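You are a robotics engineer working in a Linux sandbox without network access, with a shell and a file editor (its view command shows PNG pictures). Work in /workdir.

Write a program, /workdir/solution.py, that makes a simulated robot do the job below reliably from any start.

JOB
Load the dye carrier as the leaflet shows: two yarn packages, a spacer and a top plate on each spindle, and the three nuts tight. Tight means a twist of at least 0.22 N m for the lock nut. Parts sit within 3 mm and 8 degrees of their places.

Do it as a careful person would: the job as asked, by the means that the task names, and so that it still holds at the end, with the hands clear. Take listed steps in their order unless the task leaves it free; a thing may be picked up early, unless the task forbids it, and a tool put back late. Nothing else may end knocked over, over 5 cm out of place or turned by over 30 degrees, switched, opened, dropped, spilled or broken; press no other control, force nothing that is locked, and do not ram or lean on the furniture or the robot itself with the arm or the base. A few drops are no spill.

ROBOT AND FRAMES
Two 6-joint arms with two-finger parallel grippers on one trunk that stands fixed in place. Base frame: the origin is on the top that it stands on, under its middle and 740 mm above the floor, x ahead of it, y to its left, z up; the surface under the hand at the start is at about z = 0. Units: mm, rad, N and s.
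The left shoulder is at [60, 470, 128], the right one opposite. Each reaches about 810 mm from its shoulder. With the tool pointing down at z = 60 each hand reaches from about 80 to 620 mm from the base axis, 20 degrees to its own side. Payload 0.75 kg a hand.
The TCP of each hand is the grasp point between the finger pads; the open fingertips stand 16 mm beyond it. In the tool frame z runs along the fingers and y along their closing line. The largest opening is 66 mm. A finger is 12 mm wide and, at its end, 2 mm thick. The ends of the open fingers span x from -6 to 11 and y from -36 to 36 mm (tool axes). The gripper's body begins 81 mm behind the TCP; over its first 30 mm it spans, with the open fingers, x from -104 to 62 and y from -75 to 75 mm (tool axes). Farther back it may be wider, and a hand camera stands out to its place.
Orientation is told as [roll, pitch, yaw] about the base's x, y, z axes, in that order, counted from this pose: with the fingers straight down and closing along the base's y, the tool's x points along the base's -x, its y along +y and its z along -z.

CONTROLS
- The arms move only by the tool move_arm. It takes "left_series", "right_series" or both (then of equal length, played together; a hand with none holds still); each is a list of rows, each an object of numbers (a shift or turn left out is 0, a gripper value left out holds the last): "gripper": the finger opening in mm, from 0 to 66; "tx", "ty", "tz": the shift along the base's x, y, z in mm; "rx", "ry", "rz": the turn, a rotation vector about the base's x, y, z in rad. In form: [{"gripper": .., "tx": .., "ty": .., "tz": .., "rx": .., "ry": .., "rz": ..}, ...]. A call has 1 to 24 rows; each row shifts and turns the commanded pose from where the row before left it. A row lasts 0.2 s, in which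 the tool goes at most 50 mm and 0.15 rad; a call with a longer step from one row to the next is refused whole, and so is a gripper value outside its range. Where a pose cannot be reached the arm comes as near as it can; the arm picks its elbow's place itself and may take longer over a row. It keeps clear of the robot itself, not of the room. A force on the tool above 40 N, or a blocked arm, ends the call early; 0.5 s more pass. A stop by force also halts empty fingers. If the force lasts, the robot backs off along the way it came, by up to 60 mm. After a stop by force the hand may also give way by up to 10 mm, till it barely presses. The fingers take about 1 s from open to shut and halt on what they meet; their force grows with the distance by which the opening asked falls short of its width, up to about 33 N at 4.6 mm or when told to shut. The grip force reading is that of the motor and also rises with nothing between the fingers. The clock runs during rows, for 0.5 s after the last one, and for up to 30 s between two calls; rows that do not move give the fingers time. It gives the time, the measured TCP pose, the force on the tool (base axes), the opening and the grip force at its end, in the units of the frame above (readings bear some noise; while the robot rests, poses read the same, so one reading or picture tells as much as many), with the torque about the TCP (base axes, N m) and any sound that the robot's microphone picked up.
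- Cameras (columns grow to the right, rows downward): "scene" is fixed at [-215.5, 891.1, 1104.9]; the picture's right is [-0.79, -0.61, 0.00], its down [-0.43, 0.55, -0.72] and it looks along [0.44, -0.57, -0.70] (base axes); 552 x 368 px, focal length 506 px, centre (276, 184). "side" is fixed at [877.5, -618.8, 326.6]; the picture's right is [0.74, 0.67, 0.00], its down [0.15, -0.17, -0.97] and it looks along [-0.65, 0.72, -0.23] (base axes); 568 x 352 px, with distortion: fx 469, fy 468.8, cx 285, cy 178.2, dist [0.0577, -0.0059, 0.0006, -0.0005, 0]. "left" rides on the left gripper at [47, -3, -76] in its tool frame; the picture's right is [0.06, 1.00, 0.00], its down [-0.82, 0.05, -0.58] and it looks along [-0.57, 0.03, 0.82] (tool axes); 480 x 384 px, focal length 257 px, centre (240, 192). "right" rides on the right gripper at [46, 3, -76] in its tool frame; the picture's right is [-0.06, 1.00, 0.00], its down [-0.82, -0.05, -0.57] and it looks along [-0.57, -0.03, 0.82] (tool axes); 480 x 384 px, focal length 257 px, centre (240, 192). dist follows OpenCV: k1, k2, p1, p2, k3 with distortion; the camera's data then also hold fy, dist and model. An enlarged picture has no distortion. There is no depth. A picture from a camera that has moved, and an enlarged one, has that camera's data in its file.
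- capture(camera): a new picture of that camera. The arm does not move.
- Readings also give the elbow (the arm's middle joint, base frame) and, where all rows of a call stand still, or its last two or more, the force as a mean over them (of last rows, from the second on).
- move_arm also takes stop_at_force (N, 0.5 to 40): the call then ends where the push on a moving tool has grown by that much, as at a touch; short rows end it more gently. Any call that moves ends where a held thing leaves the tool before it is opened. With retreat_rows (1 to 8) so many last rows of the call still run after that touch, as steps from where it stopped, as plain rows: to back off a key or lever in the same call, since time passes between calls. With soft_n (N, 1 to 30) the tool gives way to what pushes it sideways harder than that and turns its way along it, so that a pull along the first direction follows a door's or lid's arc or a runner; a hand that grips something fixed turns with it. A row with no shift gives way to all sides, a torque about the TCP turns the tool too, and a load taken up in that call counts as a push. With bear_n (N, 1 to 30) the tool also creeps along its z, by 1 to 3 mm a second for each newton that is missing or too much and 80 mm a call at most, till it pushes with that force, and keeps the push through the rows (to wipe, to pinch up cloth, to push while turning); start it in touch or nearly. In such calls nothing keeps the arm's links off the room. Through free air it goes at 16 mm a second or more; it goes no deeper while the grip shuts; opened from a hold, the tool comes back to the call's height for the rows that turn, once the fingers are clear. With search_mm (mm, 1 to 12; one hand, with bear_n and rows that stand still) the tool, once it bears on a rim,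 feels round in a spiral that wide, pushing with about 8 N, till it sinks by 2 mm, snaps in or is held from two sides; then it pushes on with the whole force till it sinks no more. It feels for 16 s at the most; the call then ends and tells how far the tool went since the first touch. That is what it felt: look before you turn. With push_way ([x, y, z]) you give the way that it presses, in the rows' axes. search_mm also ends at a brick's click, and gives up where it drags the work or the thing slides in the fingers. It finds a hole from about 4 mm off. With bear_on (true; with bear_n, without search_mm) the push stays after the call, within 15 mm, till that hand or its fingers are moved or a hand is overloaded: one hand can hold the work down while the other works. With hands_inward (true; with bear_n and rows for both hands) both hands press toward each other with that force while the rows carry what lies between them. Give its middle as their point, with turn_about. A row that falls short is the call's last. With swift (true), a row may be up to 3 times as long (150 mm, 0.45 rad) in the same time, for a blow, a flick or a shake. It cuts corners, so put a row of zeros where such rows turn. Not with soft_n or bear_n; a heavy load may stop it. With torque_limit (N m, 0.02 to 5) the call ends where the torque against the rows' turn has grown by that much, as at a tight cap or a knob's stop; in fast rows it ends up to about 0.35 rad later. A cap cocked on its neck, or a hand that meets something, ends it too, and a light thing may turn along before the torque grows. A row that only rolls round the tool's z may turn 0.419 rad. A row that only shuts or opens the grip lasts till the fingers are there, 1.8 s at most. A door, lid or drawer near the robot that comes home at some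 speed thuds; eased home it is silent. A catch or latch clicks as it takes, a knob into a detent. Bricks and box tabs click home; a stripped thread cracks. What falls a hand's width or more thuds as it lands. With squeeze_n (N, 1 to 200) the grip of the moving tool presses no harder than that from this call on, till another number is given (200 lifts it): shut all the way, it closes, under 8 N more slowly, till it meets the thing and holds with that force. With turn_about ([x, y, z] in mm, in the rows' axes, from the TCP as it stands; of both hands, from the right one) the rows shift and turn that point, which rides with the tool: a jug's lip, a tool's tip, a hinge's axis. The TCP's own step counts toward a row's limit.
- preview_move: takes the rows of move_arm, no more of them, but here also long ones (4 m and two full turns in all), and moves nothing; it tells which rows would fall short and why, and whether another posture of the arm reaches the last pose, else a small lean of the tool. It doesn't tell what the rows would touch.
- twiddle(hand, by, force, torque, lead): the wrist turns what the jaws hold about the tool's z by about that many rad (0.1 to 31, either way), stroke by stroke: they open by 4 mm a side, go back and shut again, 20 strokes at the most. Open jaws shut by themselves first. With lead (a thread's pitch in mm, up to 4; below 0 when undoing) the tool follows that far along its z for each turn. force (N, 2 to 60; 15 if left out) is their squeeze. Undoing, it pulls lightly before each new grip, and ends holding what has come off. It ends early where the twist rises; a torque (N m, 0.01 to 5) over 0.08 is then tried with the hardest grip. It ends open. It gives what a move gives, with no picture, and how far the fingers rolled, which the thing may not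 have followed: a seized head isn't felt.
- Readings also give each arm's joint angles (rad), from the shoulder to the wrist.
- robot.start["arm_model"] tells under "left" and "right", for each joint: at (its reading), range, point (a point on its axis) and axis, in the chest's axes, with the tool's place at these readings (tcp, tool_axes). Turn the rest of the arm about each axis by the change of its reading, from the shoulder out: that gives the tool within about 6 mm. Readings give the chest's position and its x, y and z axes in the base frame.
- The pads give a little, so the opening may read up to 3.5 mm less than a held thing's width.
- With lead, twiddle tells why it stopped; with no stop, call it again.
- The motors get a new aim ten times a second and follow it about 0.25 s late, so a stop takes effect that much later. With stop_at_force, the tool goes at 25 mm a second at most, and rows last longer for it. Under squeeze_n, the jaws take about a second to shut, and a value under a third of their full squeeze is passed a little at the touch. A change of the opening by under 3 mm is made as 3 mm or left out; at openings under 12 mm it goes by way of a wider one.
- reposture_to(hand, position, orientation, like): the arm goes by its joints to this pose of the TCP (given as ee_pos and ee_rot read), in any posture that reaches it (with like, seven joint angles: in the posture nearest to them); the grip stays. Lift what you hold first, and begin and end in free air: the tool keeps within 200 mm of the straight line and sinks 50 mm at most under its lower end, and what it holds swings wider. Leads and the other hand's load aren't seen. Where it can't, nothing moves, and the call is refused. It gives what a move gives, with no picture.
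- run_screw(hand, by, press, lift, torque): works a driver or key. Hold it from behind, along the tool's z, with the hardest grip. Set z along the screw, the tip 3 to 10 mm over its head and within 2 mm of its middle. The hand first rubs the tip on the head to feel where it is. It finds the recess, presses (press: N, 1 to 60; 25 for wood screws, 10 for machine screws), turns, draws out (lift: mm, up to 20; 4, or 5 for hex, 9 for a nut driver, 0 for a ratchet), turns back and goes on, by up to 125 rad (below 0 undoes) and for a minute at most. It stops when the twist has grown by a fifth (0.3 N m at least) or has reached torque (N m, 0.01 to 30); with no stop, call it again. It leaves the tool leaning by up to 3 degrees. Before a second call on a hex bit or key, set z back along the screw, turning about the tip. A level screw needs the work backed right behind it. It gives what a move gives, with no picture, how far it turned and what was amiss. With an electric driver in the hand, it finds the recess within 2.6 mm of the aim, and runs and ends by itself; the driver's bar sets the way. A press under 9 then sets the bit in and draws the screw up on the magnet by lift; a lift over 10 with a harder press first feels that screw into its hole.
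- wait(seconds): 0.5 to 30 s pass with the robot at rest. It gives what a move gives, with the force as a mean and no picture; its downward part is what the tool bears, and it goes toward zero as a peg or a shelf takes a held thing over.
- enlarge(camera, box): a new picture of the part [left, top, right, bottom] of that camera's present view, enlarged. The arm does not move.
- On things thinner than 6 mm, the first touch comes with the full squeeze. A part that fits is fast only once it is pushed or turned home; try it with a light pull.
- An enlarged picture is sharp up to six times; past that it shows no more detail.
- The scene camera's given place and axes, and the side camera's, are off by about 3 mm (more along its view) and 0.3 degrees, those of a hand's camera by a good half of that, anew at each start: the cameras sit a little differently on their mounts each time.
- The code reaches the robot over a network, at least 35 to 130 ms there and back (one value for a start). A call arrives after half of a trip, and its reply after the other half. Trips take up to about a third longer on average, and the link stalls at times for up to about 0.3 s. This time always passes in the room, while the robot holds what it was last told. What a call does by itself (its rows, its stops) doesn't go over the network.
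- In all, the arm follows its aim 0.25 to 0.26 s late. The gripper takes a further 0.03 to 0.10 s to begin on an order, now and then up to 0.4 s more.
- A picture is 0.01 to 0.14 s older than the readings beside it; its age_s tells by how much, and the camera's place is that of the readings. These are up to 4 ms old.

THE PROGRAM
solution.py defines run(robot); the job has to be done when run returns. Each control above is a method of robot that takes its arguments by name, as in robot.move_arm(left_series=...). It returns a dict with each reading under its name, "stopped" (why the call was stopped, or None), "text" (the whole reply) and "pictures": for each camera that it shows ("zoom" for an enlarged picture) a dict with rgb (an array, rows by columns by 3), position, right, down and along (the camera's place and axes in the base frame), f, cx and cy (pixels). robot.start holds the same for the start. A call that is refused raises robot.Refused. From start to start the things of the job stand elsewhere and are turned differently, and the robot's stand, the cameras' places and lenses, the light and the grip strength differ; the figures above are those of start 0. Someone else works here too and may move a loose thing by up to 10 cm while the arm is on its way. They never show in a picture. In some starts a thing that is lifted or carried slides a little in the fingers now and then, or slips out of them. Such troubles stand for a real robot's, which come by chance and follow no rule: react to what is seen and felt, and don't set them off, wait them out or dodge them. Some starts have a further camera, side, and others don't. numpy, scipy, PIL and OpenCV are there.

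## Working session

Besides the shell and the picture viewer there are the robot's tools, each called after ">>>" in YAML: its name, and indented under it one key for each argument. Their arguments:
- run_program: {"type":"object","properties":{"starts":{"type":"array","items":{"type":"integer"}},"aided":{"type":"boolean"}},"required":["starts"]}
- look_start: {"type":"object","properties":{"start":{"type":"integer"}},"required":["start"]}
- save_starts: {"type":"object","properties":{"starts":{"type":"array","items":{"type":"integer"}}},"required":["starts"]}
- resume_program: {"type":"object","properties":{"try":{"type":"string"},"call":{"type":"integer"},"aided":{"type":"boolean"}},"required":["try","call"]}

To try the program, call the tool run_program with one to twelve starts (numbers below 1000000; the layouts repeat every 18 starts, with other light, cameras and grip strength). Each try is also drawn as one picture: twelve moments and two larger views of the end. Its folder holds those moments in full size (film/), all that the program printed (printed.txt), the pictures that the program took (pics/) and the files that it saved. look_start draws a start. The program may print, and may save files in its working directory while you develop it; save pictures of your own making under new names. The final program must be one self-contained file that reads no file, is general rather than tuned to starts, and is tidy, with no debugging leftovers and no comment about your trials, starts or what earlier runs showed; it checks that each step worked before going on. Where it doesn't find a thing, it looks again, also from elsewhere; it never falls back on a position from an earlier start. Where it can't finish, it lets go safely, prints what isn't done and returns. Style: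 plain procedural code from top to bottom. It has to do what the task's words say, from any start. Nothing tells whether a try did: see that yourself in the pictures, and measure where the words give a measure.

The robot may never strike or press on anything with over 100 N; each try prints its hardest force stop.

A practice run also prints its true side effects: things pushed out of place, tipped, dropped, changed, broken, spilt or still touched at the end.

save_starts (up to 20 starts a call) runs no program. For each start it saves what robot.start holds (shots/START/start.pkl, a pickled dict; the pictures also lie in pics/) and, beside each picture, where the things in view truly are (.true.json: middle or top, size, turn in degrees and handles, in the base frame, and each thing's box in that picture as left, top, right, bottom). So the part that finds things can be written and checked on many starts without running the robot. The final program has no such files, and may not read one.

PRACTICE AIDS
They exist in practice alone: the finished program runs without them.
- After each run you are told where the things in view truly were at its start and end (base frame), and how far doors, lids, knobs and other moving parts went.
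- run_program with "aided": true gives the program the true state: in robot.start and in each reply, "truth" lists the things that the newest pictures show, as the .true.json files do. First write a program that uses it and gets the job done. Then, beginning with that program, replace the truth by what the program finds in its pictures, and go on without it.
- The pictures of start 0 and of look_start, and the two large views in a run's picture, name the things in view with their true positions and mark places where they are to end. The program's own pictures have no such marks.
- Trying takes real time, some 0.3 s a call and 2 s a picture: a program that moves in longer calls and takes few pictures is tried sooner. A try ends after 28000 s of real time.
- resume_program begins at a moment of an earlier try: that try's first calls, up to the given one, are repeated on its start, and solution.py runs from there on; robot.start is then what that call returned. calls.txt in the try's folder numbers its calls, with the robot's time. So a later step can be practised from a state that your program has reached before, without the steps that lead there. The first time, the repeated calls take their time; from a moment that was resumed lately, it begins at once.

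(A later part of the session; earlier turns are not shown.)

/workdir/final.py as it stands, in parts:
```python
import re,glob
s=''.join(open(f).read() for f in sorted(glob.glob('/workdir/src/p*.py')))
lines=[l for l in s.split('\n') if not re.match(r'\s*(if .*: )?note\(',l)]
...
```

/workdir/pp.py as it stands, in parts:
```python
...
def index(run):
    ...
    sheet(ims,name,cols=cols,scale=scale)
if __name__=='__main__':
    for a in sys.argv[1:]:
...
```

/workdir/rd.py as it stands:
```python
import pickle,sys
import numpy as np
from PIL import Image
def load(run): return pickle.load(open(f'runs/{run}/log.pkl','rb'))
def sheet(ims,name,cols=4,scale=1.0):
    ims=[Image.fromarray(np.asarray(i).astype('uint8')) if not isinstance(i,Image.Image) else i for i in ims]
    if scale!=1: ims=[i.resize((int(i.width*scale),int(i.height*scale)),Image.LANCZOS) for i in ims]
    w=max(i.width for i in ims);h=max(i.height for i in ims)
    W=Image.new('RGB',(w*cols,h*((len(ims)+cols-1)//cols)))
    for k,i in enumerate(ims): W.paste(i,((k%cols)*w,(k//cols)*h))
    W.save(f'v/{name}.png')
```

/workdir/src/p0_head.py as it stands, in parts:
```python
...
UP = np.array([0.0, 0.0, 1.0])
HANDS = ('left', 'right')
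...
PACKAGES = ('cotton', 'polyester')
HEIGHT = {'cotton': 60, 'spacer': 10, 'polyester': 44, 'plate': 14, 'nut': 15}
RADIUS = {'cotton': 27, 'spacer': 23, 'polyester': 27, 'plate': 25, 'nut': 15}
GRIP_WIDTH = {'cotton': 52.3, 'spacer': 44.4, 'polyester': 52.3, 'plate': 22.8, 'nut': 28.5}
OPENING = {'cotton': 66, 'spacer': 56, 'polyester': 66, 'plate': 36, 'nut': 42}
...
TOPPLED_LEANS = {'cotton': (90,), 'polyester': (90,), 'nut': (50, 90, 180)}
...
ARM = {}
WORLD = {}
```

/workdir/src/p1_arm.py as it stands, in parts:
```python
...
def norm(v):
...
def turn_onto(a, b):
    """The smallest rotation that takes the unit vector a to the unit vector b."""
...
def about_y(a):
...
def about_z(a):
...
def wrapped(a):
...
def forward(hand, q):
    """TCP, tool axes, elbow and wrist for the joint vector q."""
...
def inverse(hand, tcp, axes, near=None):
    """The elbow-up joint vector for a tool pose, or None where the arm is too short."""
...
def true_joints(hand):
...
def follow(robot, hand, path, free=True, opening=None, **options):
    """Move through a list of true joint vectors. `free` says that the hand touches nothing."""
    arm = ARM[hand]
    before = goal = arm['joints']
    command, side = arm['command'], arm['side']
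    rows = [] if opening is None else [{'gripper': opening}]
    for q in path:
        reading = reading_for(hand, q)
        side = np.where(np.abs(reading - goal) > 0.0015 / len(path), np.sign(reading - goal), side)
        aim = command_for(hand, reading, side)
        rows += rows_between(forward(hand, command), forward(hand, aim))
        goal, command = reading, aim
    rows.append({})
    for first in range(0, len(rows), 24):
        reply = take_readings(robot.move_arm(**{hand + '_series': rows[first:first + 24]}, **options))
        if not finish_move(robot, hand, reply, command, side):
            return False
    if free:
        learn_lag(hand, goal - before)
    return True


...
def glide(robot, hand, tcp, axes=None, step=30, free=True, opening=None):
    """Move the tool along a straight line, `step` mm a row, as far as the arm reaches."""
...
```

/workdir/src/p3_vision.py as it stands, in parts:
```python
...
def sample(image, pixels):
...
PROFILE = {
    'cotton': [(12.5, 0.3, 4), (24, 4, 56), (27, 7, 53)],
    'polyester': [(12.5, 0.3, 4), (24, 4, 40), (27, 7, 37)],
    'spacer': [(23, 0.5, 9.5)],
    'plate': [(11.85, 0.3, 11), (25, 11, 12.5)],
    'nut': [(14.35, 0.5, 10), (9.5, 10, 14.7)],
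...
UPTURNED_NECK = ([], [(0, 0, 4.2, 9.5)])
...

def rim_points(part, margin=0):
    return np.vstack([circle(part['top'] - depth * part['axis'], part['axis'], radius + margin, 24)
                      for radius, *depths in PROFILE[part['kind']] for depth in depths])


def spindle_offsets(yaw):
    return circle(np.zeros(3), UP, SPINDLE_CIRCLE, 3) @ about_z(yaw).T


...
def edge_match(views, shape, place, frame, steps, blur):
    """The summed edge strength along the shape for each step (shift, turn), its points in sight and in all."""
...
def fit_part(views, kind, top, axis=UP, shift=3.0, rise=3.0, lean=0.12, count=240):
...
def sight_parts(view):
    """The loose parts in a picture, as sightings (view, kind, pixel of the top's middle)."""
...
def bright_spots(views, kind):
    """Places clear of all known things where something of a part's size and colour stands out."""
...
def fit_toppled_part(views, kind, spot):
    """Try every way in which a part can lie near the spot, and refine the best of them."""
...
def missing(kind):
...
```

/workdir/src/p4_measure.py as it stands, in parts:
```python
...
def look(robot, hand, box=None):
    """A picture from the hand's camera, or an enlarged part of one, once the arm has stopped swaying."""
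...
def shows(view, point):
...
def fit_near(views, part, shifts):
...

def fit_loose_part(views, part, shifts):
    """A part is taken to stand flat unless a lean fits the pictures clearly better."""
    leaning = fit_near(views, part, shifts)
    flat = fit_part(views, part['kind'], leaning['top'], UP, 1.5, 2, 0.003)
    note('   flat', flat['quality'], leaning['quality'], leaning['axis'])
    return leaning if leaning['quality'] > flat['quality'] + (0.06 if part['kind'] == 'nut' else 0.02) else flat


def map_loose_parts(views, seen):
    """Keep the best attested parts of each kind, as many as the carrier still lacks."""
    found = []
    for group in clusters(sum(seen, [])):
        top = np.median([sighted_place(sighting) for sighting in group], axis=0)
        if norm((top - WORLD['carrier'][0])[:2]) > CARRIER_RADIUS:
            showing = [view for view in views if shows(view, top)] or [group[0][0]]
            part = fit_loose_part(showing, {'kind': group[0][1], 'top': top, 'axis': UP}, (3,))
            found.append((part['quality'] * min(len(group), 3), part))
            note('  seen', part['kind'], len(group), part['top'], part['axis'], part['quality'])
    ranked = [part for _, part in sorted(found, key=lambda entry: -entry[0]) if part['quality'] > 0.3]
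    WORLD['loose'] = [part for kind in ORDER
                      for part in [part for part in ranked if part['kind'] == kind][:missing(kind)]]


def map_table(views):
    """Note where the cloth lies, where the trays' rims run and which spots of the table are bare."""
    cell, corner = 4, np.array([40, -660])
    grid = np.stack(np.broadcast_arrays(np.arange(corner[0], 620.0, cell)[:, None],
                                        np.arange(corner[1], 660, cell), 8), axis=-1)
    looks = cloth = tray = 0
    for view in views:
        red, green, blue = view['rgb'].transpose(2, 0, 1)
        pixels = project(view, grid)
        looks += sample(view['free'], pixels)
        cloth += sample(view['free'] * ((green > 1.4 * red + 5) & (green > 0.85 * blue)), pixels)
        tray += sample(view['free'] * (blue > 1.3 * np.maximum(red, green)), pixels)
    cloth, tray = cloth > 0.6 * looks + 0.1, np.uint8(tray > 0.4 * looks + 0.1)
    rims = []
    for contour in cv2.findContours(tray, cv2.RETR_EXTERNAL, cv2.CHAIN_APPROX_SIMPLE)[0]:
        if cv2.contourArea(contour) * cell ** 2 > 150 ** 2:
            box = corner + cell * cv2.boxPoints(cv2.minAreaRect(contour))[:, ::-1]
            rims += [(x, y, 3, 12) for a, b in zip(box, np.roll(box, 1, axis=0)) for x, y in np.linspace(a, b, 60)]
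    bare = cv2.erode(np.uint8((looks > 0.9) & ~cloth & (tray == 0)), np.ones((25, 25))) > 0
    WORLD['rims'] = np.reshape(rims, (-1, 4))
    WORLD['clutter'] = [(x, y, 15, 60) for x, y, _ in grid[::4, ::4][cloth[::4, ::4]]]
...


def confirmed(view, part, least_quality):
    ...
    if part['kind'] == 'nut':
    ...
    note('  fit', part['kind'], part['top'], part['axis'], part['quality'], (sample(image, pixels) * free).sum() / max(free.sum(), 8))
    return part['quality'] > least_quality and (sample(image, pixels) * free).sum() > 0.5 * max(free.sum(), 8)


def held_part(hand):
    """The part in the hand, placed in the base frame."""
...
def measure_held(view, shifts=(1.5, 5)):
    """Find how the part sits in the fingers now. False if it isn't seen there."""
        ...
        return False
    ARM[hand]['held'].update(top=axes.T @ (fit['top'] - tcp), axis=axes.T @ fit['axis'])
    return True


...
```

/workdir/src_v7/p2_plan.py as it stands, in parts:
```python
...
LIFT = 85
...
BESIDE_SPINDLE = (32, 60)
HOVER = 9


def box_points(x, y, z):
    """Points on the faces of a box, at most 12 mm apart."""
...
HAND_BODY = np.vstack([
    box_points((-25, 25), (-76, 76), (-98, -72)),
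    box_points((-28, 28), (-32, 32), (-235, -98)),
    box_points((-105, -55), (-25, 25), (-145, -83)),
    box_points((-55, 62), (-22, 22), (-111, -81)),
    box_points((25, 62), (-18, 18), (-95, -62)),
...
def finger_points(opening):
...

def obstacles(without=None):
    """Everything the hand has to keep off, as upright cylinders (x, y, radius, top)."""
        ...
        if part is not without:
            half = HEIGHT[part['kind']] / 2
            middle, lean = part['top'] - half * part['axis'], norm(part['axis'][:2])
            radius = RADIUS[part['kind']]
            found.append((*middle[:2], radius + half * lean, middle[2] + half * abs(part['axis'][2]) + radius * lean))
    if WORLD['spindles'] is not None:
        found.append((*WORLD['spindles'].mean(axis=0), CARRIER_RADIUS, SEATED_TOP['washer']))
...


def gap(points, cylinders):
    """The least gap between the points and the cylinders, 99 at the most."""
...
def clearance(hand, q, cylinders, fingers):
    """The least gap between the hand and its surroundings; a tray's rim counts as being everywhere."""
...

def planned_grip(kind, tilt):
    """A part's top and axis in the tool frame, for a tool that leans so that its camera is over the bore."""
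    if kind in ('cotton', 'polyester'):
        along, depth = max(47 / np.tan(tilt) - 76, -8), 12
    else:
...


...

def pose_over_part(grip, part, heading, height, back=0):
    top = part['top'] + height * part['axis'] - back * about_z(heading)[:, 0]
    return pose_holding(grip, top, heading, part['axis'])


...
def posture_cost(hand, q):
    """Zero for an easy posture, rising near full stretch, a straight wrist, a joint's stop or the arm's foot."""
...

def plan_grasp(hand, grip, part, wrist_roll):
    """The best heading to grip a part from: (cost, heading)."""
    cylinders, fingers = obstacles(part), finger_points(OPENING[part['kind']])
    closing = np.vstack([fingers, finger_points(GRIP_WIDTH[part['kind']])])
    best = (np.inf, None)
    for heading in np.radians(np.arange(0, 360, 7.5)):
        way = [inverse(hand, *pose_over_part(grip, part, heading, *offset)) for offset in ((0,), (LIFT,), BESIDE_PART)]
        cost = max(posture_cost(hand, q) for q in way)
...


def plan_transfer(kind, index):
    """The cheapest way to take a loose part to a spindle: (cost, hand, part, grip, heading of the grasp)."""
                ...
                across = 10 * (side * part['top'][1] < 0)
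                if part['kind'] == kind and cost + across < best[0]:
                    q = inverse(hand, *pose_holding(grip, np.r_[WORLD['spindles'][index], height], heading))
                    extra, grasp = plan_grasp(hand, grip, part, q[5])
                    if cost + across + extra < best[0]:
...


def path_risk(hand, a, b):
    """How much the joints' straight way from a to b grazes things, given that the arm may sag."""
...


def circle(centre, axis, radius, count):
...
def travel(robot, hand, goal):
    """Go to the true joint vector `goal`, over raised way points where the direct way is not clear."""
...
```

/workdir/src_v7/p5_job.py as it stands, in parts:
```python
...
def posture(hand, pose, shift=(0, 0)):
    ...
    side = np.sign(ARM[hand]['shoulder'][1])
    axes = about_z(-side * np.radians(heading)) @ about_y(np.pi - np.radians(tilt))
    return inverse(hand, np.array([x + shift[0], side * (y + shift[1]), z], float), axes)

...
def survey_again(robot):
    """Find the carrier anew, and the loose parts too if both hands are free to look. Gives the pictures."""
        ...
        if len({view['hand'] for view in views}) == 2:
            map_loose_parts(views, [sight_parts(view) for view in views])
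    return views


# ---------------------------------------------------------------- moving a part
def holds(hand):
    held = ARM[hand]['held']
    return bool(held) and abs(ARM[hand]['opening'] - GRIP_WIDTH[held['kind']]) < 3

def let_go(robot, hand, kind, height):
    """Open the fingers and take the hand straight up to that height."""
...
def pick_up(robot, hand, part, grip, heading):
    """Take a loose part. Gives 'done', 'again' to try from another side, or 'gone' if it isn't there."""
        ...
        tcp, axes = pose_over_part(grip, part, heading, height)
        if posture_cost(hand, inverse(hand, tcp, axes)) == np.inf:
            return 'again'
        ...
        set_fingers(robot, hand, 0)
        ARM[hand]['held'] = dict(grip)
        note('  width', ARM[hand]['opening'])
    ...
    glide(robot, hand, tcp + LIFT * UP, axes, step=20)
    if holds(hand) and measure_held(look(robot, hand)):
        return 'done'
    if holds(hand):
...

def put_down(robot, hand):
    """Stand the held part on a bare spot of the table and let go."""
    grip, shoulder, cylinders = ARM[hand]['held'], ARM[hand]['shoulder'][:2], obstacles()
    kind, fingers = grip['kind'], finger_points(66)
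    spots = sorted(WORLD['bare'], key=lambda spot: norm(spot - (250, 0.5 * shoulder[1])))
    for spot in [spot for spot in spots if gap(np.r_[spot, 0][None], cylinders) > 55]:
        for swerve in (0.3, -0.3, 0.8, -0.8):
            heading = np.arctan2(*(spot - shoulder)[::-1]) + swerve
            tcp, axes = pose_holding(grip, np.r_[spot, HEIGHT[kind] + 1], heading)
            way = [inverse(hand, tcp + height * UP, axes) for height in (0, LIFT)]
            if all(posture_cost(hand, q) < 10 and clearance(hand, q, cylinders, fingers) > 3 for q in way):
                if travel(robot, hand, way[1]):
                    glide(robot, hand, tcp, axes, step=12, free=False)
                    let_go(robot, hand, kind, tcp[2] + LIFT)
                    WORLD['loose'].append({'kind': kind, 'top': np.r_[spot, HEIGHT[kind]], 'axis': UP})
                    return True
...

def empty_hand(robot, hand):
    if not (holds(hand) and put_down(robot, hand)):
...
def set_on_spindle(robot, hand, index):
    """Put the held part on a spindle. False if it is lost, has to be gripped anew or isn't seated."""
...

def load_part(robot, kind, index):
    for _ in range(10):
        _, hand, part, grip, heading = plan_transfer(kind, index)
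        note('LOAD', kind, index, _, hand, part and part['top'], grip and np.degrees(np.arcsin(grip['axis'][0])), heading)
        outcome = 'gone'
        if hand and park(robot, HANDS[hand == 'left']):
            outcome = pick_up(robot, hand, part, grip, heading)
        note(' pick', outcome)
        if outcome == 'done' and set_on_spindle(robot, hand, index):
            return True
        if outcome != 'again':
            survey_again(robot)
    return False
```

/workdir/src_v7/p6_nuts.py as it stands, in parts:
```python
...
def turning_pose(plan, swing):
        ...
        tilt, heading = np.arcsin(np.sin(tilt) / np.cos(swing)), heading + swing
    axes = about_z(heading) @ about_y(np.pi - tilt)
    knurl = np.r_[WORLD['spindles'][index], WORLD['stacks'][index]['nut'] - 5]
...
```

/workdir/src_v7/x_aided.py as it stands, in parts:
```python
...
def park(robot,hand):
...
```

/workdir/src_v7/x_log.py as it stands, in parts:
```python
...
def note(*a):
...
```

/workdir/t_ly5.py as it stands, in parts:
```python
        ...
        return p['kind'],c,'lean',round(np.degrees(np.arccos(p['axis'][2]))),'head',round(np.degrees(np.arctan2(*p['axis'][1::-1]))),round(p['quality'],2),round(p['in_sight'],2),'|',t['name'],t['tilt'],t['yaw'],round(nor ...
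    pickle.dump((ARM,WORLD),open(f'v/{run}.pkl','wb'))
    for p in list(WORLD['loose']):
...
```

```bash
cd /workdir; export PYTHONPATH=$PYTHONPATH:/workdir OMP_NUM_THREADS=1 OPENBLAS_NUM_THREADS=1
cat > ed.py <<'E'
import glob
def _find(a):
    fs=[f for f in glob.glob('/workdir/src/p*.py') for _ in range(open(f).read().count(a))]
    if len(fs)!=1: print('MISS',len(fs),a[:80]);return None
    return fs[0]
def sub(a,b):
    f=_find(a)
    if f: s=open(f).read();open(f,'w').write(s.replace(a,b))
def between(a,b,new):
    f=_find(a)
    if f: s=open(f).read();i=s.index(a);j=s.index(b,i);open(f,'w').write(s[:i]+new+s[j:])
E
cat > e1.py <<'E'
from ed import *
sub("about_z(-side * np.radians(heading)) @ about_y(np.pi - np.radians(tilt))","tool_axes(-side * np.radians(heading), np.radians(tilt))")
sub("axes = about_z(heading) @ about_y(np.pi - tilt)","axes = tool_axes(heading, tilt)")
sub("if kind in ('cotton', 'polyester'):","if kind in PACKAGES:")
sub("HOVER = 9\n","HOVER = 9\nTILTS = np.radians(np.arange(-45, 56, 5))\nLYING_COST = 100\n")
between('def rim_points','def spindle_offsets','')
sub('''def planned_grip(kind, tilt):''','''def grip_on(part, tcp, axes):
    """A part's top and axis in the frame of a tool at this pose."""
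    return {'kind': part['kind'], 'top': axes.T @ (part['top'] - tcp), 'axis': axes.T @ part['axis']}


def grip_width(grip):
    return HEIGHT[grip['kind']] - 1.5 if abs(grip['axis'][1]) > 0.8 else GRIP_WIDTH[grip['kind']]


def planned_grip(kind, tilt):''')
sub('''def pose_over_part(grip, part, heading, height, back=0):
''','''def level_pose(part, heading, tilt):
    """The tool pose that closes along a level line on the middle of a part, however that lies."""
    kind, axis = part['kind'], part['axis']
    if norm(axis[:2]) > 0.2:
        heading += wrapped(4 * (np.arctan2(axis[1], axis[0]) - heading)) / 4
    along, depth = (7, HEIGHT[kind] / 2) if kind in PACKAGES else (11, 5 if kind == 'nut' else 2)
    axes = tool_axes(heading, tilt)
    tcp = part['top'] - depth * axis - along * axes[:, 2]
    fingertips = tcp[2] + (finger_points(0) @ axes[2]).min()
    return tcp + max(rim_points(part)[:, 2].min() + 2 - fingertips, 0) * UP, axes


def pose_over_part(grip, part, heading, height, back=0):
    """The tool pose for a grasp, drawn back from the part. A grip with a tilt is meant to stand it up."""
    if 'tilt' in grip:
        tcp, axes = level_pose(part, heading, grip['tilt'])
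        return tcp - height * axes[:, 2], axes
''')
sub('''def plan_grasp(hand, grip, part, wrist_roll):''','''def plan_grasp(hand, grip, part, wrist_roll, headings):''')
sub("finger_points(GRIP_WIDTH[part['kind']])","finger_points(grip_width(grip))")
sub("    for heading in np.radians(np.arange(0, 360, 7.5)):\n","    for heading in headings:\n")
sub("plan_grasp(hand, grip, part, q[5])","plan_grasp(hand, grip, part, q[5], np.radians(np.arange(0, 360, 7.5)))")
sub("if part['kind'] == kind and cost + across < best[0]:","if part['kind'] == kind and not toppled(part) and cost + across < best[0]:")
sub('''def path_risk(hand, a, b):''','''def resting_tilts(grip):
    """The ways to set a gripped part down, the best first: (cost, tilt of the tool, height of the TCP).

    It had best stand upright; failing that, it may lie on its side.
    """
    low_points, ways = np.vstack([rim_points(grip), finger_points(0)]), []
    for tilt in TILTS:
        upward = tool_axes(0, tilt)[2]
        height = 1 - (low_points @ upward).min()
        lean = np.degrees(np.arccos(np.clip(grip['axis'] @ upward, -1, 1)))
        lean, allowed = (min(lean, 180 - lean), 7) if grip['kind'] in PACKAGES else (lean, 22)
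        if height + (HAND_BODY @ upward).min() > 18 and (lean < allowed or abs(lean - 90) < 13):
            ways.append((lean if lean < allowed else LYING_COST + abs(lean - 90) + 5 * abs(tilt), tilt, height))
    return sorted(ways)


def plan_righting(parts, cost_limit=np.inf):
    """The cheapest grasp for setting one of the parts down better: (cost, hand, part, grip, heading)."""
    best = (cost_limit, None, None, None, None)
    for part in parts:
        axis = part['axis']
        count = 24 if norm(axis[:2]) <= 0.2 else 4 if part['kind'] in PACKAGES and abs(axis[2]) < 0.2 else 2
        for heading in np.arctan2(axis[1], axis[0]) + np.arange(count) * 2 * np.pi / count:
            for tilt in TILTS:
                grip = dict(grip_on(part, *level_pose(part, heading, tilt)), tilt=tilt)
                cost = 5 * abs(tilt) + min(resting_tilts(grip), default=[np.inf])[0]
                for hand in HANDS if cost < best[0] else []:
                    extra = plan_grasp(hand, grip, part, 0, [heading])[0]
                    if cost + extra < best[0]:
                        best = (cost + extra, hand, part, grip, heading)
    return best


def plan_rest(hand):
    """The tool pose for setting the held part on a bare spot, from where it can be taken again, or None."""
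    grip, cylinders, fingers = ARM[hand]['held'], obstacles(), finger_points(66)
    spots = sorted(WORLD['bare'], key=lambda spot: norm(spot - (250, 0.5 * ARM[hand]['shoulder'][1])))
    for cost, tilt, height in resting_tilts(grip):
        for spot in [spot for spot in spots if gap(np.r_[spot, 0][None], cylinders) > 55][:60:3]:
            choices = []
            for heading in np.radians(np.arange(0, 360, 15)):
                tcp, axes = np.r_[spot, height], tool_axes(heading, tilt)
                way = [inverse(hand, tcp + rise * UP, axes) for rise in (0, LIFT)]
                if all(posture_cost(hand, q) < 10 and clearance(hand, q, cylinders, fingers) > 3 for q in way):
                    choices.append((np.abs(way[1] - true_joints(hand)).sum(), tcp, axes))
            for _, tcp, axes in sorted(choices, key=lambda choice: choice[0]):
                part = {'kind': grip['kind'], 'top': tcp + axes @ grip['top'], 'axis': axes @ grip['axis']}
                if cost < LYING_COST or plan_righting([part], 40)[1]:
                    return tcp, axes
    return None


def path_risk(hand, a, b):''')
sub("GRIP_WIDTH[held['kind']]","grip_width(held)")
between('def put_down','def empty_hand','''def put_down(robot, hand):
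    """Set the held part on a bare spot of the table and let go."""
    pose = plan_rest(hand)
    note(' rest', pose)
    if pose is None or not travel(robot, hand, inverse(hand, pose[0] + LIFT * UP, pose[1])):
        return False
    if holds(hand):
        glide(robot, hand, *pose, step=12, free=False)
        WORLD['loose'].append(held_part(hand))
        note(' rests', held_part(hand), ARM[hand]['force'])
    let_go(robot, hand, ARM[hand]['held']['kind'], pose[0][2] + LIFT)
    return True


''')
sub("        if posture_cost(hand, inverse(hand, tcp, axes)) == np.inf:","        if posture_cost(hand, inverse(hand, tcp, axes)) == np.inf or toppled(part) and 'tilt' not in grip:")
sub("ARM[hand]['held'] = dict(grip)","ARM[hand]['held'] = grip_on(part, tcp, axes)")
sub("    if holds(hand) and measure_held(look(robot, hand)):\n        return 'done'","    if holds(hand) and (measure_held(look(robot, hand)) or 'tilt' in grip):\n        return 'done'")
between('def load_part','    return False\n','''def load_part(robot, kind, index):
    """Take a part of this kind to a spindle. If none can be taken as it lies, one is first set down better."""
    for _ in range(14):
        _, hand, part, grip, heading = plan_transfer(kind, index)
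        if not hand:
            _, hand, part, grip, heading = plan_righting([part for part in WORLD['loose'] if part['kind'] == kind])
        note('LOAD', kind, index, _, hand, part and part['top'], grip and np.degrees(grip.get('tilt', np.arcsin(grip['axis'][0]))), heading, grip and 'tilt' in grip)
        outcome = 'gone'
        if hand and park(robot, HANDS[hand == 'left']):
            outcome = pick_up(robot, hand, part, grip, heading)
        note(' pick', outcome)
        if outcome == 'done' and 'tilt' in grip:
            empty_hand(robot, hand)
        elif outcome == 'done' and set_on_spindle(robot, hand, index):
            return True
        if outcome != 'again':
            survey_again(robot)
''')
between('def fit_loose_part','def map_loose_parts','''def fit_loose_part(views, part, shifts):
    """A part is taken to stand flat unless a lean fits clearly better. A nut that shows its neck is upside down."""
    leaning = fit_near(views, part, shifts)
    if toppled(part) and toppled(leaning):
        return leaning
    flat = fit_part(views, part['kind'], leaning['top'], UP, 1.5, 2, 0.003)
    note('   flat', flat['quality'], leaning['quality'], leaning['axis'])
    fit = leaning if leaning['quality'] > flat['quality'] + (0.06 if part['kind'] == 'nut' else 0.02) else flat
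    if part['kind'] == 'nut':
        frame = turn_onto(UP, fit['axis'])
        neck, in_sight, _ = edge_match(views, UPTURNED_NECK, fit['top'], frame, np.zeros((1, 6)), 1.0)
        note('   neck', neck[0] / max(in_sight, 10))
        if neck[0] > 0.2 * max(in_sight, 10):
            fit.update(top=fit['top'] - 10.5 * fit['axis'], axis=-fit['axis'])
    return fit


''')
sub('''def map_table(views):''','''def map_toppled_parts(views, kind):
    """Where too few parts of a kind are clearly seen to stand, look for some that have fallen over."""
    unsure = [part for part in WORLD['loose'] if part['kind'] == kind and part['quality'] < 0.48]
    WORLD['loose'] = [part for part in WORLD['loose'] if part['kind'] != kind or part['quality'] >= 0.48]
    lacking = missing(kind) - sum(part['kind'] == kind for part in WORLD['loose'])
    found = [(part['quality'] + 0.04, part) for part in unsure]
    for spot in bright_spots(views, kind) if lacking else []:
        showing = [view for view in views if shows(view, spot)]
        if len(showing) > 1:
            part = fit_toppled_part(showing, kind, spot)
            found.append((part['quality'] * min(len(showing) * part['in_sight'] / 2.5, 1), part))
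            note('  toppled?', kind, found[-1][0], part['top'], part['axis'])
    taken = []
    for worth, part in sorted(found, key=lambda entry: -entry[0]):
        if worth > 0.32 and all(norm(middle_of(part) - middle_of(other)) > RADIUS[kind] for other in taken):
            taken.append(part)
    WORLD['loose'] += taken[:lacking]


def map_table(views):''')
sub('''def obstacles(without=None):''','''def middle_of(part):
    return part['top'] - HEIGHT[part['kind']] / 2 * part['axis']


def rim_points(part, margin=0):
    return np.vstack([circle(part['top'] - depth * part['axis'], part['axis'], radius + margin, 24)
                      for radius, *depths in PROFILE[part['kind']] for depth in depths])


def toppled(part):
    return part['axis'][2] < 0.9


def obstacles(without=None):''')
between("            half = HEIGHT[part['kind']] / 2\n","    if WORLD['spindles'] is not None:",'''            middle, lean = middle_of(part), norm(part['axis'][:2])
            half, radius = HEIGHT[part['kind']] / 2, RADIUS[part['kind']]
            top = middle[2] + half * abs(part['axis'][2]) + radius * lean
            found.append((*middle[:2], min(radius + half * lean, np.hypot(radius, half)), top))
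''')
sub('''            map_loose_parts(views, [sight_parts(view) for view in views])
''','''            map_loose_parts(views, [sight_parts(view) for view in views])
            for kind in TOPPLED_LEANS:
                map_toppled_parts(views, kind)
''')
sub('''    return part['quality'] > least_quality and (sample(image, pixels) * free).sum() > 0.5 * max(free.sum(), 8)''','''    coloured = (sample(image, pixels) * free).sum() > 0.5 * max(free.sum(), 8)
    return part['quality'] > least_quality and (coloured or toppled(part))''')
sub('''    ARM[hand]['held'].update(top=axes.T @ (fit['top'] - tcp), axis=axes.T @ fit['axis'])''','''    ARM[hand]['held'] = grip_on(fit, tcp, axes)''')
E
python3 e1.py; grep -c "def tool_axes\|^PACKAGES" src/p0* src/p1*
(python3 t_ly5.py 029_start6007 > o1.txt 2>&1 & python3 t_ly5.py 029_start118 029_start10006 > o2.txt 2>&1; wait); cat o1.txt o2.txt
```

```text
src/p0_head.py:1
src/p1_arm.py:1
029_start6007
  loose cotton [468.09 141.38  31.03] lean 0 head 155 0.61 0.71 | cotton package 180 -109.0 2.7
  loose spacer [ 333.55 -129.66   10.08] lean 0 head 125 0.65 1.0 | spacer 0 -90.0 2.0
  loose spacer [ 332.89 -209.84   10.48] lean 0 head -10 0.65 1.0 | spacer 0 -90.0 1.7
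  loose spacer [ 332.35 -289.83   10.6 ] lean 0 head 85 0.61 0.95 | spacer 0 -90.0 2.1
  loose polyester [381.96 257.36  28.12] lean 0 head 137 0.62 1.0 | polyester package 0 -24.0 3.3
  loose polyester [266.93 486.64  23.05] lean 0 head -43 0.6 0.91 | polyester package 180 89.0 3.3
  loose plate [ 401.21 -238.57   19.64] lean 17 head -120 0.62 0.96 | top plate 18 -61.0 1.8
  loose plate [430.89 -74.29  13.37] lean 18 head 87 0.59 0.99 | top plate 19 170.0 2.4
  loose plate [ 416.15 -209.41   12.17] lean 0 head 38 0.39 1.0 | top plate 0 -91.0 2.4
  loose nut [245.18 -97.33  16.6 ] lean 19 head -84 0.59 0.96 | lock nut 21 10.0 2.5
  loose nut [ 150.75 -122.2     8.41] lean 180 head 68 0.56 1.0 | lock nut 180 -96.0 3.1
     plan 119.48585304719968 right {'kind': 'nut', 'top': array([-5.74,  0.01, 19.2 ]), 'axis': array([-0.57,  0.  ,  0.82]), 'tilt': np.float64(-0.6108652381980153)} 5.906144338682633 4.295619487762451
     rest None 40.36326718330383
  loose cotton [304.42 355.02  33.6 ] lean 90 head -120 0.53 1.0 | cotton package 90 -31.0 3.2
     plan 5.480423860528294 left {'kind': 'cotton', 'top': array([24.46, -0.  , 24.36]), 'axis': array([0.82, 0.  , 0.58]), 'tilt': np.float64(-0.6108652381980153)} 1.0468397697959642 0.5373260974884033
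     rest (array([152.  , 236.  ,  34.79]), array([-0.79, -0.21, -0.57]), array([-0.01, -0.  , -1.  ]), array([-0.65,  0.3 ,  2.24, -0.72,  1.38,  2.67])) 0.08800768852233887
  loose cotton [238.49  97.53  27.36] lean 85 head -178 0.4 0.85 | cotton package 90 -82.0 1.6
     plan inf None None None 1.7817387580871582
  loose polyester [281.2  147.83  28.08] lean 90 head -60 0.48 0.9 | polyester package 90 -153.0 2.3
     plan inf None None None 1.6975150108337402
  loose nut [293.96 -95.16  16.8 ] lean 50 head -118 0.46 0.93 | lock nut 45 81.0 2.8
     plan 34.2325388096247 right {'kind': 'nut', 'top': array([ 3.23, -0.  ,  7.18]), 'axis': array([ 0.65, -0.  , -0.76]), 'tilt': np.float64(0.17453292519943295)} 1.0790959178919444 0.7508466243743896
     rest (array([ 152.  , -228.  ,   20.54]), array([-0.15, -0.55, -0.82]), array([-0.02, -0.09,  1.  ]), array([ 1.24,  0.34,  1.99, -0.04,  1.42, -0.05])) 0.10013532638549805
029_start118
  loose cotton [339.97 257.39  35.21] lean 0 head 139 0.56 0.96 | cotton package 0 -113.0 12.8
  loose spacer [ 337.04 -214.79   11.2 ] lean 0 head -41 0.66 1.0 | spacer 0 -90.0 5.8
  loose spacer [ 335.11 -294.7    11.49] lean 0 head 103 0.64 0.99 | spacer 0 -90.0 5.1
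  loose spacer [ 339.09 -134.7    10.82] lean 0 head 87 0.68 1.0 | spacer 0 -90.0 7.0
  loose polyester [436.44 243.84  26.99] lean 0 head 161 0.59 1.0 | polyester package 0 104.0 13.0
  loose polyester [313.34 324.74  27.42] lean 0 head -118 0.57 1.0 | polyester package 0 -55.0 13.7
  loose polyester [263.92 157.66  27.45] lean 29 head -92 0.57 0.85 | polyester package 29 155.0 10.2
     plan 3.3420485961352124 left {'kind': 'polyester', 'top': array([-10.52,   0.  , -12.32]), 'axis': array([-0.48,  0.  , -0.88]), 'tilt': np.float64(0.0)} -1.6095842726611476 0.5682249069213867
     rest (array([152.  , 204.  ,  25.65]), array([-0.48,  0.13, -0.87]), array([ 0.02, -0.01,  1.  ]), array([-1.  ,  0.24,  2.09, -0.36,  1.24,  2.6 ])) 0.09176754951477051
  loose plate [ 395.8  -142.06   16.75] lean 9 head -175 0.59 1.0 | top plate 10 180.0 7.0
  loose plate [ 410.47 -103.88   16.18] lean 10 head -89 0.56 0.91 | top plate 11 -81.0 8.0
  loose plate [ 336.91 -214.47   13.97] lean 0 head -40 0.38 1.0 | spacer 0 -90.0 6.6
  loose nut [ 292.01 -130.51   13.23] lean 0 head -113 0.62 1.0 | lock nut 0 98.0 6.1
  loose nut [ 235.36 -134.36   13.71] lean 0 head 124 0.61 1.0 | lock nut 0 97.0 5.0
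  loose nut [ 287.56 -216.39   14.03] lean 0 head 42 0.59 1.0 | lock nut 0 52.0 4.4
  loose cotton [158.64 303.98  28.04] lean 90 head 24 0.41 0.81 | cotton package 90 -64.0 12.7
     plan 12.977348597134021 left {'kind': 'cotton', 'top': array([ 23.05,   0.  , -12.2 ]), 'axis': array([ 0.77, -0.  , -0.64]), 'tilt': np.float64(0.6981317007977318)} 3.560440558034854 1.022791862487793
     rest (array([152.  , 236.  ,  34.02]), array([-0.5 , -0.5 , -0.71]), array([-0.06, -0.06,  1.  ]), array([-0.61,  0.03,  2.53, -0.96,  1.02, -0.69])) 0.09443902969360352
  loose cotton [457.34 130.11  26.96] lean 81 head -83 0.34 0.7 | cotton package 90 -166.0 13.0
     plan 103.00655676062676 left {'kind': 'cotton', 'top': array([-29.65,  -0.  ,   2.44]), 'axis': array([-0.99, -0.  , -0.15]), 'tilt': np.float64(0.0)} -1.4427246425159728 0.8952577114105225
     rest (array([152.  , 204.  ,  35.39]), array([-0.04,  0.17, -0.98]), array([ 0.26, -0.97, -0.02]), array([-1.25,  0.08,  2.17,  0.01,  1.06,  0.06])) 2.227529287338257
029_start10006
  loose cotton [359.92 308.23  38.5 ] lean 22 head -52 0.63 1.0 | cotton package 22 -111.0 5.9
  loose cotton [341.32 172.64  35.13] lean 0 head 95 0.61 1.0 | cotton package 0 -87.0 4.0
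  loose spacer [ 234.56 -342.28   11.  ] lean 0 head 41 0.56 0.99 | spacer 0 -90.0 3.3
  loose spacer [ 280.6  -256.22   10.46] lean 0 head -30 0.55 0.98 | spacer 0 -92.0 2.9
  loose spacer [ 283.93 -175.61   10.83] lean 0 head 60 0.47 0.92 | spacer 0 -92.0 3.6
  loose polyester [302.24 302.27  28.06] lean 0 head -8 0.64 1.0 | polyester package 0 -17.0 5.1
  loose polyester [380.57 235.34  27.39] lean 0 head 128 0.64 0.92 | polyester package 0 -169.0 5.0
  loose plate [ 359.69 -338.83   13.74] lean 0 head -145 0.64 1.0 | top plate 0 -95.0 4.0
  loose plate [ 330.58 -142.89   17.13] lean 10 head -92 0.6 1.0 | top plate 12 145.0 3.2
  loose plate [ 365.27 -178.96   12.79] lean 0 head 68 0.53 1.0 | top plate 0 -92.0 3.2
  loose nut [ 220.37 -146.47   13.67] lean 0 head -48 0.57 0.92 | lock nut 2 111.0 2.6
  loose nut [ 253.11 -195.96   15.5 ] lean 0 head -110 0.51 0.92 | lock nut 13 86.0 2.5
  loose nut [ 392.33 -194.91   15.13] lean 0 head -30 0.51 1.0 | lock nut 12 -30.0 3.3
  loose cotton [162.91  87.23  26.77] lean 90 head 60 0.44 0.86 | cotton package 90 150.0 2.5
     plan inf None None None 1.6082632541656494
  loose polyester [192.06 178.11  33.09] lean 90 head -108 0.45 1.0 | polyester package 90 167.0 3.1
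     plan 7.455774461029271 left {'kind': 'polyester', 'top': array([16.94, -0.  , 21.04]), 'axis': array([ 0.77, -0.  ,  0.64]), 'tilt': np.float64(-0.6981317007977318)} 1.257316684218483 0.6113483905792236
     rest (array([ 88.  , 236.  ,  27.28]), array([-0.54, -0.54, -0.64]), array([ 0.,  0., -1.]), array([-0.75,  0.  ,  2.71, -1.2 ,  0.96,  2.61])) 0.0790259838104248
```

```bash
cd /workdir; export PYTHONPATH=$PYTHONPATH:/workdir OMP_NUM_THREADS=1 OPENBLAS_NUM_THREADS=1
cat > t_ly6.py <<'E'
from dv import *
def rest(run):
    a,w=pickle.load(open(f'v/{run}.pkl','rb'));ARM.update(a);WORLD.update(w)
def why(part,headings,tilts):
    cyl=obstacles(part);F=finger_points(OPENING[part['kind']])
    for hd in headings:
        for t in np.radians(tilts):
            grip=dict(grip_on(part,*level_pose(part,hd,t)),tilt=t);r=min(resting_tilts(grip),default=[np.inf])
            s=''
            for h in HANDS:
                way=[inverse(h,*pose_over_part(grip,part,hd,*o)) for o in ((0,),(LIFT,))]
                if any(q is None for q in way): s+=' | none';continue
                tcp,axes=forward(h,way[0])[:2];tips=F@axes.T+tcp;body=HAND_BODY@axes.T+tcp
                worst=min(cyl,key=lambda c:min(gap(tips,c[None]),gap(body,c[None])))
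                s+=f' | {h[0]} post {[round(posture_cost(h,q),1) for q in way]} clr {[round(clearance(h,q,cyl,F)) for q in way]} tips {gap(tips,cyl):.0f} body {gap(body,cyl):.0f} low {body[:,2].min():.0f} {worst.round()}'.replace('np.float64','')
            print(round(np.degrees(hd)),round(np.degrees(t)),np.array(r),s)
if __name__=='__main__':
    rest('029_start10006');p=[p for p in WORLD['loose'] if toppled(p)][0];print(p,WORLD['spindles'])
    why(p,np.radians([60,150,240,330]),[-25,-10,0,10,25])
    rest('029_start6007')
    p={'kind':'nut','top':np.array([152,-228,14.35]),'axis':np.array([1.,0,0])};print(len(WORLD['bare']))
    why(p,np.radians([0,180]),[-40,-35,-30,30,35,40,45])
E
python3 t_ly6.py
```

```text
{'kind': 'cotton', 'top': array([177.92, 113.21,  26.73]), 'axis': array([ 0.5 ,  0.87, -0.  ]), 'quality': np.float64(0.4411707216565851), 'in_sight': np.float32(0.85621554)} [[302.93  -9.83]
 [218.94  45.27]
 [213.21 -55.02]]
60 -25 [102.26  -0.44  34.38]  | l post [0, 0] clr [-3, 34] tips -5 body 5 low 64 [245.  -7.  94.  31.] | none
60 -10 [100.95  -0.17  34.93]  | l post [(3.8), (2.0)] clr [-3, 1] tips -5 body -2 low 97 [245.  -7.  94.  31.] | none
60 0 [100.08   0.    35.03]  | l post [inf, inf] clr [-2, 2] tips -4 body -1 low 96 [245.  -7.  94.  31.] | r post [inf, inf] clr [-2, 2] tips -4 body -1 low 96 [245.  -7.  94.  31.]
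60 10 [100.95   0.17  34.93]  | l post [inf, inf] clr [-3, 3] tips -5 body -2 low 84 [245.  -7.  94.  31.] | r post [inf, inf] clr [-3, 3] tips -5 body -2 low 84 [245.  -7.  94.  31.]
60 25 [102.26   0.44  34.38]  | l post [inf, inf] clr [-6, 23] tips -8 body -1 low 63 [245.  -7.  94.  31.] | r post [inf, inf] clr [-6, 23] tips -8 body -1 low 63 [245.  -7.  94.  31.]
150 -25 [100.07   0.    35.03]  | l post [inf, inf] clr [2, 35] tips -0 body 26 low 64 [192. 178.  35.  60.] | none
150 -10 [100.08   0.    35.03]  | l post [inf, inf] clr [4, 28] tips 2 body 13 low 97 [192. 178.  35.  60.] | none
150 0 [100.08   0.    35.03]  | l post [inf, inf] clr [1, 1] tips 4 body 1 low 96 [219.  45.   7. 180.] | r post [inf, inf] clr [1, 1] tips 4 body 1 low 96 [219.  45.   7. 180.]
150 10 [100.08   0.    35.03]  | l post [(4.3), (3.0)] clr [-6, -6] tips 5 body -6 low 84 [219.  45.   7. 180.] | r post [inf, inf] clr [-6, -6] tips 5 body -6 low 84 [219.  45.   7. 180.]
150 25 [100.07   0.    35.03]  | l post [0, 0] clr [-6, -2] tips 7 body -6 low 63 [219.  45.   7. 180.] | r post [(3.4), 0] clr [-6, -2] tips 7 body -6 low 63 [219.  45.   7. 180.]
240 -25 [102.26  -0.44  34.38]  | l post [inf, inf] clr [-5, 18] tips -7 body -1 low 64 [245.  -7.  94.  31.] | r post [inf, inf] clr [-5, 18] tips -7 body -1 low 64 [245.  -7.  94.  31.]
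240 -10 [100.95  -0.17  34.93]  | l post [inf, inf] clr [-3, 0] tips -5 body -2 low 97 [245.  -7.  94.  31.] | r post [inf, inf] clr [-3, 0] tips -5 body -2 low 97 [245.  -7.  94.  31.]
240 0 [100.08   0.    35.03]  | l post [inf, inf] clr [-2, 0] tips -4 body -1 low 96 [245.  -7.  94.  31.] | r post [inf, inf] clr [-2, 0] tips -4 body -1 low 96 [245.  -7.  94.  31.]
240 10 [100.95   0.17  34.93]  | l post [(3.8), (2.0)] clr [-3, 5] tips -5 body -2 low 84 [245.  -7.  94.  31.] | none
240 25 [102.26   0.44  34.38]  | l post [0, 0] clr [-3, 35] tips -5 body 3 low 63 [245.  -7.  94.  31.] | none
330 -25 [100.07   0.    35.03]  | l post [0, 0] clr [-5, -6] tips 7 body -5 low 64 [219.  45.   7. 180.] | r post [(3.4), 0] clr [-5, -6] tips 7 body -5 low 64 [219.  45.   7. 180.]
330 -10 [100.08   0.    35.03]  | l post [(4.3), (3.0)] clr [-4, 8] tips 5 body -4 low 97 [219.  45.   7. 180.] | r post [inf, inf] clr [-4, 8] tips 5 body -4 low 97 [219.  45.   7. 180.]
330 0 [100.08   0.    35.03]  | l post [inf, inf] clr [-1, 20] tips 4 body -1 low 96 [219.  45.   7. 180.] | r post [inf, inf] clr [-1, 20] tips 4 body -1 low 96 [219.  45.   7. 180.]
330 10 [100.08   0.    35.03]  | l post [inf, inf] clr [-3, 30] tips 1 body -3 low 84 [219.  45.   7. 180.] | none
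330 25 [100.07   0.    35.03]  | l post [inf, inf] clr [3, 35] tips 1 body 6 low 63 [192. 178.  35.  60.] | none
1335
0 -40 [ 5.    0.79 19.27]  | none | r post [0, 0] clr [5, 50] tips 45 body 16 low 19 [ 333. -210.   23.   15.]
0 -35 [10.    0.79 19.98]  | none | r post [0, 0] clr [17, 64] tips 44 body 23 low 31 [ 333. -210.   23.   15.]
0 -30 [15.    0.79 20.61]  | none | r post [0, 0] clr [28, 64] tips 44 body 28 low 43 [ 333. -210.   23.   15.]
0 30 [102.62   0.52  24.88]  | none | r post [inf, inf] clr [33, 64] tips 46 body 58 low 47 [ 151. -122.   15.   16.]
0 35 [103.05   0.61  24.36]  | none | r post [inf, inf] clr [25, 64] tips 46 body 58 low 39 [ 151. -122.   15.   16.]
0 40 [103.49   0.7   23.78]  | none | r post [inf, inf] clr [16, 64] tips 46 body 59 low 30 [ 151. -122.   15.   16.]
0 45 [103.93   0.79  23.13]  | none | r post [inf, inf] clr [8, 64] tips 47 body 57 low 22 [ 151. -122.   15.   16.]
180 -40 [103.49  -0.7   23.78]  | none | r post [inf, inf] clr [5, 64] tips 48 body 59 low 19 [ 151. -122.   15.   16.]
180 -35 [103.05  -0.61  24.36]  | none | r post [inf, inf] clr [17, 64] tips 46 body 58 low 31 [ 151. -122.   15.   16.]
180 -30 [102.62  -0.52  24.88]  | none | r post [inf, inf] clr [29, 64] tips 45 body 58 low 43 [ 151. -122.   15.   16.]
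180 30 [102.62   0.52  24.88]  | none | r post [0, 0] clr [33, 64] tips 45 body 48 low 47 [ 151. -122.   15.   16.]
180 35 [20.   -0.61 22.37]  | none | r post [0, 0] clr [25, 64] tips 45 body 46 low 39 [ 151. -122.   15.   16.]
180 40 [15.   -0.61 21.84]  | none | r post [0, 0] clr [16, 64] tips 45 body 41 low 30 [245. -97.  17.  29.]
180 45 [10.   -0.61 21.21]  | none | r post [0, 0] clr [8, 55] tips 45 body 39 low 22 [245. -97.  17.  29.]
```

```bash
cd /workdir; export PYTHONPATH=$PYTHONPATH:/workdir OMP_NUM_THREADS=1 OPENBLAS_NUM_THREADS=1
cat > t_ly7.py <<'E'
from t_ly6 import *
for run in ('029_start6007','029_start10006'):
  rest(run);cyl=obstacles();F=finger_points(66)
  im=np.zeros((620,1340,3),np.uint8)
  for x,y,r,t in cyl: cv2.circle(im,(int(670-y),int(620-x)),int(r),(90,90,90),1)
  for s in WORLD['bare']:
    n=0
    if gap(np.r_[s,0][None],cyl)>55 and s[1]<60:
      def ok(h,hd,t):
        axes=tool_axes(hd,t);way=[inverse(h,np.r_[s,21+r],axes) for r in (0,LIFT)]
        return all(posture_cost(h,q)<10 for q in way) and clearance(h,way[0],cyl,F)>3
      for hd in np.radians(np.arange(0,360,15)):
        if ok('right',hd,np.radians(45)) and (ok('right',hd,np.radians(-35)) or ok('right',hd+np.pi,np.radians(40))): n+=1
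    cv2.circle(im,(int(670-s[1]),int(620-s[0])),5,(0,min(255,80+30*n),0) if n else (120,0,0),-1)
  sheet([im],'spots_'+run,cols=1)
sheet([np.array(__import__('PIL.Image').Image.open(f'v/spots_{r}.png')) for r in ('029_start6007','029_start10006')],'spots',cols=1)
E
python3 t_ly7.py
```

```text
(no output)
```

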